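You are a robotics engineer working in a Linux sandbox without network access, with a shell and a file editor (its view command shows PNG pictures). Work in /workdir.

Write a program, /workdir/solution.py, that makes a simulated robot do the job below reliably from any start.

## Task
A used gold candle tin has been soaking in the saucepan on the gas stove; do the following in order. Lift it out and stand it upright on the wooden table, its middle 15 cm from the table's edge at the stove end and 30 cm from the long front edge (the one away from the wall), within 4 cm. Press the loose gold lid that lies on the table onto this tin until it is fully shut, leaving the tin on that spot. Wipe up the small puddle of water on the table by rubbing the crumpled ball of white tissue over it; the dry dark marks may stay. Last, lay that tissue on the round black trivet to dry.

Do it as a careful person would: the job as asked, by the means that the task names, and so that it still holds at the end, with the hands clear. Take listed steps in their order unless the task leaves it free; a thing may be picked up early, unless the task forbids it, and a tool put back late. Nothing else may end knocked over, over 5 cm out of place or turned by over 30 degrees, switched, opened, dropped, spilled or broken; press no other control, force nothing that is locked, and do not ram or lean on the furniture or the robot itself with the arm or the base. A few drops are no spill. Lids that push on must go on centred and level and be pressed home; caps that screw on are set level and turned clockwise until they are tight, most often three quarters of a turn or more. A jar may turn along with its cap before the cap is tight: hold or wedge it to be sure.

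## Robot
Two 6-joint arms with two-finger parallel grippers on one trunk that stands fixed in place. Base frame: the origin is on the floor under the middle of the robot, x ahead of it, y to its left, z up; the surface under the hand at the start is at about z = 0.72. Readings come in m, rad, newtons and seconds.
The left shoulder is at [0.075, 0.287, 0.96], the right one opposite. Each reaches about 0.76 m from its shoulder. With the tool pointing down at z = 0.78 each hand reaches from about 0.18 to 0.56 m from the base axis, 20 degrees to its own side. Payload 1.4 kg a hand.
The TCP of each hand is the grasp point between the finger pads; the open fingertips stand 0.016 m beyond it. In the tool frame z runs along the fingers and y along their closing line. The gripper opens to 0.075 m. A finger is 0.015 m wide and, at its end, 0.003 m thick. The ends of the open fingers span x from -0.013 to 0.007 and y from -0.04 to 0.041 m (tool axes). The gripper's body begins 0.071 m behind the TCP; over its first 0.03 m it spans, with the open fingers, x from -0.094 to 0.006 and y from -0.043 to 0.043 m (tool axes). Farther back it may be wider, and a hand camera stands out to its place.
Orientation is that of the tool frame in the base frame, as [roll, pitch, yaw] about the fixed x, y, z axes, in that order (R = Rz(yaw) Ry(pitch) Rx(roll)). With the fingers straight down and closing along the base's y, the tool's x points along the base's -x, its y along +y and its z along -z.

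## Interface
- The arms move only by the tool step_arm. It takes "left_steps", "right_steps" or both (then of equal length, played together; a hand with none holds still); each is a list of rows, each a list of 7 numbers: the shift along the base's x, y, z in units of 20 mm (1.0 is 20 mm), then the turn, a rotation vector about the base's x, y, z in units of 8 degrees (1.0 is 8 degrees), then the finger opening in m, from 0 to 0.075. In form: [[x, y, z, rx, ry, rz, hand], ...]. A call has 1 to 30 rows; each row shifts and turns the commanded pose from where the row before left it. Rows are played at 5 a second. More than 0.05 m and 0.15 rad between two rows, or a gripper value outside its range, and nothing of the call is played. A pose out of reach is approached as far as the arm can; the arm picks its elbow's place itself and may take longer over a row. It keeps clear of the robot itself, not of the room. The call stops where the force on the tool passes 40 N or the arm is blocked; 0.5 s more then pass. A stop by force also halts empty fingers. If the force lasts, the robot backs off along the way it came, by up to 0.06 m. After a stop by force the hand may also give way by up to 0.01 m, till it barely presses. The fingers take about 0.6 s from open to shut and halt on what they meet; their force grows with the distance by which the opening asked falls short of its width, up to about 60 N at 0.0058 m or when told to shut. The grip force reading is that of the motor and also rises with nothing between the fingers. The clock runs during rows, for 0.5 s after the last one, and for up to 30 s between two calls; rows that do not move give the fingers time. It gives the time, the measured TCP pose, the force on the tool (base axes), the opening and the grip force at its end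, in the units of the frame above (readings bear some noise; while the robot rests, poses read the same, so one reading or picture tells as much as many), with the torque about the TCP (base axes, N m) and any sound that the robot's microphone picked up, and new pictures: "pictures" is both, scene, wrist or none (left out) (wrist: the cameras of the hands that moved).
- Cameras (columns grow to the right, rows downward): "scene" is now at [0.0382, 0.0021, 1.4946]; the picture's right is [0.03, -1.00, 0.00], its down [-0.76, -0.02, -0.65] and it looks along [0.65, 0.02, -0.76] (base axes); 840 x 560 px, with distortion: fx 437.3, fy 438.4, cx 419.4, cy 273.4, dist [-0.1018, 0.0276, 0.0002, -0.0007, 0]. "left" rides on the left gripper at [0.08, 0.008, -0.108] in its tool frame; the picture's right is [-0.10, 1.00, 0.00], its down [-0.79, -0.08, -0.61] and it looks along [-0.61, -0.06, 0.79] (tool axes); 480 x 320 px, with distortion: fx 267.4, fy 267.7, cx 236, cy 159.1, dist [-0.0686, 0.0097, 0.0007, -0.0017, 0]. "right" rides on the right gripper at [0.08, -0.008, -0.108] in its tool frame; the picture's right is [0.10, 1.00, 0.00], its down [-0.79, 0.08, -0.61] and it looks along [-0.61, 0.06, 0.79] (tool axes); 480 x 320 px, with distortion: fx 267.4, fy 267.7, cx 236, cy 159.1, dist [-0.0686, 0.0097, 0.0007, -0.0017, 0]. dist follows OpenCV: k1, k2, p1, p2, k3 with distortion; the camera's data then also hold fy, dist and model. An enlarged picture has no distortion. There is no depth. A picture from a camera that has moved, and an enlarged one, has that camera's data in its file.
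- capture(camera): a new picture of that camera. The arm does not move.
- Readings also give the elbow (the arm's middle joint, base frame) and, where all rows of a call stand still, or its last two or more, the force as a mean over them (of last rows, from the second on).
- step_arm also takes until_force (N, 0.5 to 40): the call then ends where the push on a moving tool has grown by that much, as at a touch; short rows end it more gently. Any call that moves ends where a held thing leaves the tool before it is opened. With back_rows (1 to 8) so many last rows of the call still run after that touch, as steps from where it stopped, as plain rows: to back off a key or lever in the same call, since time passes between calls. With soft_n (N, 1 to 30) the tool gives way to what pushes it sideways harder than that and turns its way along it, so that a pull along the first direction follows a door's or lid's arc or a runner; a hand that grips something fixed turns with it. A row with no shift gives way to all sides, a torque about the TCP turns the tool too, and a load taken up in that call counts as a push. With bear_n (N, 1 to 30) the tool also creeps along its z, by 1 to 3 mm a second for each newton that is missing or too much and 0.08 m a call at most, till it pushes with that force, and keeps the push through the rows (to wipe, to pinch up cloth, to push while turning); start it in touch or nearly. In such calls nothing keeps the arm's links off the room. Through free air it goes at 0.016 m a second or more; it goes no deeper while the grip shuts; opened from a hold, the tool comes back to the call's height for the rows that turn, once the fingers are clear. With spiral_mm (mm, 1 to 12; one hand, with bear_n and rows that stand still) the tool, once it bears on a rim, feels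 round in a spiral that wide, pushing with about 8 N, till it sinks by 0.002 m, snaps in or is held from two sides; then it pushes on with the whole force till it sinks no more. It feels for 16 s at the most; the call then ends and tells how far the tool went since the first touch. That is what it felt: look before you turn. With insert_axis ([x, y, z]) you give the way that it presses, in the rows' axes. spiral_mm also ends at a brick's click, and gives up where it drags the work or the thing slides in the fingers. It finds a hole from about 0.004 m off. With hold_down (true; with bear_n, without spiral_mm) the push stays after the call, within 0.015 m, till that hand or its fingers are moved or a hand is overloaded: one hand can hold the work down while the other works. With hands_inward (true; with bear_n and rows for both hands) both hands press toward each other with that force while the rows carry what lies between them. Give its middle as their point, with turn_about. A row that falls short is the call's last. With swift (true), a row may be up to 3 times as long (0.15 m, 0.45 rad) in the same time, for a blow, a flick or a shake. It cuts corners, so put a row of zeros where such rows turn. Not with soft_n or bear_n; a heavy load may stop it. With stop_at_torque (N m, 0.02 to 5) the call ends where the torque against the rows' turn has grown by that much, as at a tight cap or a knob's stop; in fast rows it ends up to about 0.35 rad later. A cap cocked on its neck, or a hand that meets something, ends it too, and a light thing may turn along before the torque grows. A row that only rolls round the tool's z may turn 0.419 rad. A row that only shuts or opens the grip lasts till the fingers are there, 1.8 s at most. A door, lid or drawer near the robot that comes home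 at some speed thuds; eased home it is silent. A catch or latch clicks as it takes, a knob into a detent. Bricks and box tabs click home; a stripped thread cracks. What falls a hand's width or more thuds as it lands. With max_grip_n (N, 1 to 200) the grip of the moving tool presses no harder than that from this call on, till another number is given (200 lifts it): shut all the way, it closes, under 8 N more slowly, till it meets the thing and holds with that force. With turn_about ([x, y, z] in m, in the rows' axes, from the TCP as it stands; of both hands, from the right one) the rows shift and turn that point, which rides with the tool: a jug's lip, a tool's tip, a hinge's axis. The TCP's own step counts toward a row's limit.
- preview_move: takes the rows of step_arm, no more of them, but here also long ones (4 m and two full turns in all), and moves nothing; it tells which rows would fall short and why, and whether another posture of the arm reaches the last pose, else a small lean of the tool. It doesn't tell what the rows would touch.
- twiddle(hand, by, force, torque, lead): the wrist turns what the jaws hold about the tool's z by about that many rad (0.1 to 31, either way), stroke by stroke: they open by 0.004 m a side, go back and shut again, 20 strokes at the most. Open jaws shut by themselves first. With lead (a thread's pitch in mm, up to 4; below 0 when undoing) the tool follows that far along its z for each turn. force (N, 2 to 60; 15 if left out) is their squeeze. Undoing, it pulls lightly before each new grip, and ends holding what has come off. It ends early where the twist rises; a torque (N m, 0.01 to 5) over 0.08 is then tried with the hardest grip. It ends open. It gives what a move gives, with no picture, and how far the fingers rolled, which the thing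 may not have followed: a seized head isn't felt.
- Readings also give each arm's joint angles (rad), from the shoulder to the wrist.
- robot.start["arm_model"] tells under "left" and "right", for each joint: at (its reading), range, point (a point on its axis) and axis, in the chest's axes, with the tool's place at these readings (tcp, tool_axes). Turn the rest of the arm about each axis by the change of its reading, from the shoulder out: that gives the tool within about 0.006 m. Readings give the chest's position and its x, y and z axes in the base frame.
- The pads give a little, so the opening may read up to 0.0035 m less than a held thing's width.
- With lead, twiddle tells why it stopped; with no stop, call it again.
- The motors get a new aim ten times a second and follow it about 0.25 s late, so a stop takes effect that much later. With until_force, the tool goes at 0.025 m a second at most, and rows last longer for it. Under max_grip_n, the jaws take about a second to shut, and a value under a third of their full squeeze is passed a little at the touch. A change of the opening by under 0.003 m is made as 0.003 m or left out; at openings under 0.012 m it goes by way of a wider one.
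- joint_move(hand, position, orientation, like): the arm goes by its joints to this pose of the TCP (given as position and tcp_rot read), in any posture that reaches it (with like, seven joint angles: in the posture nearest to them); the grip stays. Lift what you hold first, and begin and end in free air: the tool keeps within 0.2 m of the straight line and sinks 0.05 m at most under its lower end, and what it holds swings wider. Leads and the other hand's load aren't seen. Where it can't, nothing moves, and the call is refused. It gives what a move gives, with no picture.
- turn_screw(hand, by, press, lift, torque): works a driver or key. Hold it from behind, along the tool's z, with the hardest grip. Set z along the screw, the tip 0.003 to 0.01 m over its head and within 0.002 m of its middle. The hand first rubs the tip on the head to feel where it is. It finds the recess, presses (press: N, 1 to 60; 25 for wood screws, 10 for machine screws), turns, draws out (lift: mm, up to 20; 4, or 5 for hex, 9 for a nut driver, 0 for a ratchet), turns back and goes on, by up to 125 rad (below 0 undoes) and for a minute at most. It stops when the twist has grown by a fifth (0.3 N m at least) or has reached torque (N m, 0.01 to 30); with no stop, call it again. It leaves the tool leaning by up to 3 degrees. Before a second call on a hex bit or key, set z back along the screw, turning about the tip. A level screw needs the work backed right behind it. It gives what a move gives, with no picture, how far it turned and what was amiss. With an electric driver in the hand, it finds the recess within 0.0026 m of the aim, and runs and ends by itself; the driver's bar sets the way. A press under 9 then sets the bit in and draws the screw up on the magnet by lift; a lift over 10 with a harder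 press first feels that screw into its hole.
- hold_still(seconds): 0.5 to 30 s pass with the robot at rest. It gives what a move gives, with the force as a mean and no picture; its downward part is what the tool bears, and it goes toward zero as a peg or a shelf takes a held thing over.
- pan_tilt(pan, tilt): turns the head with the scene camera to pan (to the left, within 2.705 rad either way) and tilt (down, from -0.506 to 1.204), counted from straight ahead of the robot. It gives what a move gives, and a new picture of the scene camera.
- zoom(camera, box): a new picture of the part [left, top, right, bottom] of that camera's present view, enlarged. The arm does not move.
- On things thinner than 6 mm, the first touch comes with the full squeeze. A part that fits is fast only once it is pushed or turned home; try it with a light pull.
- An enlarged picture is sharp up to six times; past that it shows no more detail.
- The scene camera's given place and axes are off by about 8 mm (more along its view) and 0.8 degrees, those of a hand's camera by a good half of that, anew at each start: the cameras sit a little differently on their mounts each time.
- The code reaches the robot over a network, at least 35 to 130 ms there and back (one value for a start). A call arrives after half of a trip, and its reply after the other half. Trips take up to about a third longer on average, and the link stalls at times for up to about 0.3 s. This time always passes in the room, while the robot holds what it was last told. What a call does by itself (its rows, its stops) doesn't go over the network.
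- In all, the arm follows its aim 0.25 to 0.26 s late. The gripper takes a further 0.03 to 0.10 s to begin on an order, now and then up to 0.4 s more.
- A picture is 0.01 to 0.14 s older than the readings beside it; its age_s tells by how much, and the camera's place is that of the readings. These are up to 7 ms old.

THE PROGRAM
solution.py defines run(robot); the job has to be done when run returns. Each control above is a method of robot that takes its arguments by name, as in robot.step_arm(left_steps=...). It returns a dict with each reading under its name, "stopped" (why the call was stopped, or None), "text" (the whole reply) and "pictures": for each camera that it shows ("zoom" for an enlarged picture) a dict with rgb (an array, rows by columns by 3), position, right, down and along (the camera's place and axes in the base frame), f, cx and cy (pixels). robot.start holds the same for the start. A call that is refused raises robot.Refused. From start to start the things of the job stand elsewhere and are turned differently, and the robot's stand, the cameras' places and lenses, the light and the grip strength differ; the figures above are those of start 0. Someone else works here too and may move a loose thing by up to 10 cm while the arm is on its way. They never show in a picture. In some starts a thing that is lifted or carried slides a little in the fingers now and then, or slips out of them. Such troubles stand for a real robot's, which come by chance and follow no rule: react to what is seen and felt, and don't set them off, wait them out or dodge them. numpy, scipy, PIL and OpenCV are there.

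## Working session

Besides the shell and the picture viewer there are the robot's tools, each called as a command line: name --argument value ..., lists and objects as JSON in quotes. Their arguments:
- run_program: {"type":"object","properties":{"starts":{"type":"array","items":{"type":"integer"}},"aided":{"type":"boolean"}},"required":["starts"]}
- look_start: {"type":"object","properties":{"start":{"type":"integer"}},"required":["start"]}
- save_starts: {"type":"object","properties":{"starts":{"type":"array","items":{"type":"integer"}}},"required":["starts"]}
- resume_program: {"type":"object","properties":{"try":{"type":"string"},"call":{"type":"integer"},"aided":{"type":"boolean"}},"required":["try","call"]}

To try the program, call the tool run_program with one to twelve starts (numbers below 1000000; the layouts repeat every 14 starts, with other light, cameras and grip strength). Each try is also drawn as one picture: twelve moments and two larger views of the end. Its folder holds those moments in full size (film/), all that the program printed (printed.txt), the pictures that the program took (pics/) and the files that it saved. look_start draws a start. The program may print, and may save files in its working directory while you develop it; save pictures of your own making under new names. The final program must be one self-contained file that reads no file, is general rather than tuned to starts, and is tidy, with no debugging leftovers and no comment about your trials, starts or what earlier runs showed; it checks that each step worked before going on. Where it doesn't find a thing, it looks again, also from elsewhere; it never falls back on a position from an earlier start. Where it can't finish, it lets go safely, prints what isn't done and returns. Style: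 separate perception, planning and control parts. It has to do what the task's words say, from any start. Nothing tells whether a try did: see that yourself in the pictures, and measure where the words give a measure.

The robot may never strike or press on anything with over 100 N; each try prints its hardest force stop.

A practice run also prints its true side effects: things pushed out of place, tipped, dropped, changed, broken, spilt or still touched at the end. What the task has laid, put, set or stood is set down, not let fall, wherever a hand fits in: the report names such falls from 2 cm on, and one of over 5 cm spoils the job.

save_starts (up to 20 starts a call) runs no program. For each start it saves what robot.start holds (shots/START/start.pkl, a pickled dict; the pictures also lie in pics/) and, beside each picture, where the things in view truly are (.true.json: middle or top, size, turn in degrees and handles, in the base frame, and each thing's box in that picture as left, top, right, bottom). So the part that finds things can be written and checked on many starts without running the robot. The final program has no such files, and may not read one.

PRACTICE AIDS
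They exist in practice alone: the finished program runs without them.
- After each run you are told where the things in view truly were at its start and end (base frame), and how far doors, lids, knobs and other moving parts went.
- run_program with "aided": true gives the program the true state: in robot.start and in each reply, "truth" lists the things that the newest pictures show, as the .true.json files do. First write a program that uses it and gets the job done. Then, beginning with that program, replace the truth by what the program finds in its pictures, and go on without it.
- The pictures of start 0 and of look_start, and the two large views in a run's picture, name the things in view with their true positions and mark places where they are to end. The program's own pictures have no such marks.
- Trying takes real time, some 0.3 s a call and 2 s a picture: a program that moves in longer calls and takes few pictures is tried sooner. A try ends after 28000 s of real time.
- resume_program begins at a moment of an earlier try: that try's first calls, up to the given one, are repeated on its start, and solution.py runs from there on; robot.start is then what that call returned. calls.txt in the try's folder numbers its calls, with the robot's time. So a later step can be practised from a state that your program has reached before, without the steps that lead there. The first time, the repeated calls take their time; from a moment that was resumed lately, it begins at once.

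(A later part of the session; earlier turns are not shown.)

```bash
cd /workdir; for r in runs/024_*; do echo == $r; grep -h "Setback\|est\|plan\|regrip\|seat\|False\|tin tin\|lidded" $r/notes.txt | cut -c1-140; done
```

```text
== runs/024_start26
4 t=8 tin tin [0.4194 0.2745 0.802 ] 0.95 spot [ 0.4738 -0.0533  0.72  ] off 0.3323
4 t=8 plan [ 26.       0.9282 -40.4992]
36 t=57 tin tin [ 0.4761 -0.059   0.774 ] 0.92 spot [ 0.4738 -0.0533  0.72  ] off 0.0062
38 t=58 plan [40.    53.454] [ 0.6087 -0.0025  0.732 ]
41 t=66 calib right False [0. 0. 0.]
55 t=82 regrip [ 0.3241 -0.1192  0.732 ] [28.     34.3775]
84 t=116   seat 0.042 rim [ 0.4903 -0.0631  0.773 ] [-2.2  2.2] 0.65 held [-0.0003  0.      0.0101] [-26.6   0.4] 0.52
86 t=118   seat 0.022 rim [ 0.4889 -0.0605  0.7726] [-2.2  2.2] 0.41 held [-0.0003  0.      0.0101] [-26.9   0.1] 0.55
88 t=120     hover est [0.4 0.3 7.5] true [-0.5 -0.9  7. ] tilt 1 lean 0.1 sup 0.55
90 t=121     down est [ 0.6 -0.1 -7.7] true [ 0.  0. -7.] tilt 1 lean 0.4 sup 0.62
111 t=154 tin lidded tin [ 0.4754 -0.0597  0.776 ] 0.97 spot [ 0.4738 -0.0533  0.72  ] off 0.0067
111 t=154 end True False snap
== runs/024_start29
4 t=8 tin tin [0.4399 0.29   0.802 ] 0.93 spot [ 0.4844 -0.0432  0.72  ] off 0.3362
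4 t=8 plan [ 26.      -1.518  -38.9733]
13 t=24 Setback: the tin is not where the left hand expects it
17 t=30 tin tin [0.4614 0.3133 0.802 ] 0.92 spot [ 0.4844 -0.0432  0.72  ] off 0.3573
17 t=30 plan [ 22.      31.8851 -38.9733]
42 t=67 Setback: the left hand does not reach [ 0.472 -0.067  0.909]
42 t=67 Setback: the left hand does not reach [ 0.472 -0.067  0.909]
42 t=67 Setback: the left hand does not reach [ 0.472 -0.067  0.909]
42 t=67 Setback: the left hand does not reach [ 0.472 -0.067  0.909]
42 t=67 Setback: the left hand does not reach [ 0.472 -0.067  0.909]
42 t=67 Setback: the left hand does not reach [ 0.472 -0.067  0.909]
42 t=67 end False False 
== runs/024_start31
4 t=8 tin tin [0.4249 0.1987 0.802 ] 0.95 spot [ 0.4872 -0.1283  0.72  ] off 0.3328
4 t=8 plan [ 36.     -25.513  -45.0676]
35 t=64 tin tin [ 0.494  -0.1251  0.774 ] 0.95 spot [ 0.4872 -0.1283  0.72  ] off 0.0075
37 t=65 plan [40.     56.8117] [ 0.6184 -0.0765  0.732 ]
40 t=73 calib right False [0. 0. 0.]
54 t=92 regrip [ 0.3546 -0.1754  0.732 ] [28.     22.9183]
81 t=127   seat 0.042 rim [ 0.5    -0.1186  0.7795] [-5.5  0.8] 0.6 held [0.0013 0.     0.0096] [-26.7   0.6] 0.46
83 t=129   seat 0.022 rim [ 0.4982 -0.1154  0.7822] [-5.5  0.9] 0.35 held [0.0011 0.     0.0095] [-27.    0.3] 0.49
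88 t=133     hover est [-0.7  0.   4.9] true [-0.4 -0.9  6. ] tilt 1 lean 0.3 sup 0.49
90 t=135     down est [ 2.7 -1.4 -1.9] true [ 1.8 -0.8  1. ] tilt 1 lean 0.4 sup 0.56
93 t=139   seat 0.042 rim [ 0.5007 -0.1161  0.7827] [-5.3  1.4] 0.6 held [0.0009 0.     0.0099] [-26.5   0.7] 0.45
95 t=140   seat 0.022 rim [ 0.5001 -0.1177  0.7812] [-5.3  1.3] 0.49 held [0.0009 0.     0.0099] [-26.8   0.4] 0.44
101 t=146     hover est [-1.2  0.   2.9] true [-1.7 -1.5  3. ] tilt 1 lean 0.3 sup 0.44
103 t=148     down est [ 2.7 -0.2 -1.2] true [ 0.1 -2.2  0. ] tilt 0 lean 0.7 sup 0.56
106 t=152   seat 0.042 rim [ 0.5025 -0.1155  0.7826] [-5.3  1. ] 0.6 held [0.001  0.     0.0097] [-26.6   0.6] 0.47
108 t=154   seat 0.022 rim [ 0.5016 -0.1164  0.7809] [-5.3  1. ] 0.39 held [0.0011 0.     0.0096] [-27.2   0.3] 0.49
114 t=160     hover est [-1.8  1.4  4.3] true [-1.7 -1.5  4. ] tilt 1 lean 0.1 sup 0.49
116 t=162     down est [ 2.   0.2 -0.9] true [-0.4 -0.9  0. ] tilt 1 lean 0.6 sup 0.56
119 t=165   seat 0.042 rim [ 0.5044 -0.1144  0.7831] [-5.2  1.3] 0.59 held [0.001  0.     0.0097] [-26.6   0.6] 0.49
121 t=167   seat 0.022 rim [ 0.5036 -0.1152  0.7814] [-5.3  1.3] 0.49 held [0.001  0.     0.0098] [-27.    0.4] 0.44
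124 t=170     hover est [-0.7  1.2  4.6] true [-0.9  0.4  5. ] tilt 1 lean 0.1 sup 0.44
126 t=172     down est [-0.6  2.1 -9.7] true [ 0.  0. -9.] tilt 0 lean 0.8 sup 0.58
148 t=207 tin lidded tin [ 0.4975 -0.1229  0.776 ] 0.97 spot [ 0.4872 -0.1283  0.72  ] off 0.0116
148 t=207 end True False snap
== runs/024_start32
4 t=9 tin tin [0.3832 0.2318 0.802 ] 0.95 spot [ 0.4411 -0.0919  0.72  ] off 0.3289
4 t=9 plan [ 28.      -6.8939 -45.7921]
35 t=59 tin tin [ 0.4451 -0.0862  0.774 ] 0.92 spot [ 0.4411 -0.0919  0.72  ] off 0.007
37 t=60 plan [28.     51.7921] [ 0.5694 -0.0429  0.732 ]
61 t=90   seat 0.042 rim [ 0.4567 -0.0863  0.7669] [ 0.8 -0.5] 0.7 held [0.0009 0.     0.0095] [-26.5   0.8] 0.44
63 t=91   seat 0.022 rim [ 0.4581 -0.0873  0.7673] [ 0.8 -0.4] 0.49 held [0.0006 0.     0.0101] [-26.5   0.6] 0.5
65 t=93     hover est [0.3 0.1 4.8] true [-0.4  1.4  6. ] tilt 1 lean 0.2 sup 0.5
67 t=95     down est [ 0.1  1.4 -7.9] true [ 0.  0. -8.] tilt 1 lean 0.3 sup 0.58
87 t=127 tin lidded tin [ 0.4439 -0.0864  0.776 ] 0.97 spot [ 0.4411 -0.0919  0.72  ] off 0.0062
87 t=127 end True False snap
== runs/024_start33
4 t=6 tin tin [0.4037 0.2404 0.802 ] 0.94 spot [ 0.4565 -0.095   0.72  ] off 0.3395
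4 t=6 plan [ 26.      -9.8597 -44.894 ]
13 t=22 Setback: the tin is not where the left hand expects it
17 t=27 tin tin [0.4296 0.2234 0.802 ] 0.96 spot [ 0.4565 -0.095   0.72  ] off 0.3195
17 t=27 plan [ 26.     -11.7306 -44.894 ]
45 t=69 tin tin [ 0.4689 -0.0933  0.774 ] 0.94 spot [ 0.4565 -0.095   0.72  ] off 0.0125
47 t=71 plan [38.     55.6166] [ 0.6012 -0.0404  0.732 ]
50 t=78 calib right False [0. 0. 0.]
66 t=95 regrip [ 0.3311 -0.1299  0.732 ] [28.     32.0856]
97 t=133   seat 0.042 rim [ 0.4532 -0.0941  0.7684] [1.1 0.3] 0.64 held [0.004  0.     0.0107] [-27.4   1.3] 0.54
99 t=135   seat 0.022 rim [ 0.4533 -0.0935  0.769 ] [1.2 0.4] 0.52 held [0.004  0.     0.0107] [-27.6   1. ] 0.48
103 t=138     hover est [0.4 0.4 5.5] true [-1.8 -1.3  6. ] tilt 0 lean 0.2 sup 0.48
105 t=140     down est [ 4.3  1.3 -1.5] true [ 0.9 -0.5 -1. ] tilt 1 lean 1.0 sup 0.62
108 t=143   seat 0.042 rim [ 0.4525 -0.0906  0.7693] [1.1 0.2] 0.64 held [0.0042 0.     0.0104] [-27.4   1.2] 0.48
110 t=145   seat 0.022 rim [ 0.4525 -0.0896  0.7689] [1.1 0.2] 0.46 held [0.0038 0.     0.0109] [-27.6   0.8] 0.51
112 t=146     hover est [0.3 0.2 6.3] true [-2.2  0.1  7. ] tilt 0 lean 0.2 sup 0.51
114 t=148     down est [ 1.2 -0.4 -8.7] true [ 0.  0. -8.] tilt 1 lean 0.2 sup 0.64
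135 t=181 tin lidded tin [ 0.4666 -0.0925  0.776 ] 0.97 spot [ 0.4565 -0.095   0.72  ] off 0.0103
135 t=181 end True False snap
== runs/024_start35
4 t=7 tin tin [0.3845 0.2379 0.802 ] 0.94 spot [ 0.4422 -0.0847  0.72  ] off 0.3277
4 t=7 plan [ 28.      -5.7978 -45.1585]
37 t=58 tin tin [ 0.4503 -0.0729  0.774 ] 0.93 spot [ 0.4422 -0.0847  0.72  ] off 0.0144
39 t=59 plan [30.     52.4382] [ 0.5716 -0.0345  0.732 ]
58 t=84   seat 0.042 rim [ 0.4585 -0.07    0.7781] [-4.4 -2.9] 0.66 held [0.0016 0.     0.0086] [-30.    0.3] 0.57
60 t=86   seat 0.022 rim [ 0.4592 -0.0719  0.7813] [-4.3 -2.8] 0.45 held [0.0016 0.     0.0085] [-30.    0.2] 0.49
66 t=91     hover est [0.2 0.1 4.9] true [0.5 0.9 6. ] tilt 2 lean 0.0 sup 0.49
68 t=93     down est [-2.7  0.5 -9.6] true [ 0.  0. -8.] tilt 1 lean 0.8 sup 0.64
91 t=128 tin lidded tin [ 0.4493 -0.0731  0.776 ] 0.97 spot [ 0.4422 -0.0847  0.72  ] off 0.0136
91 t=128 end True False snap
```

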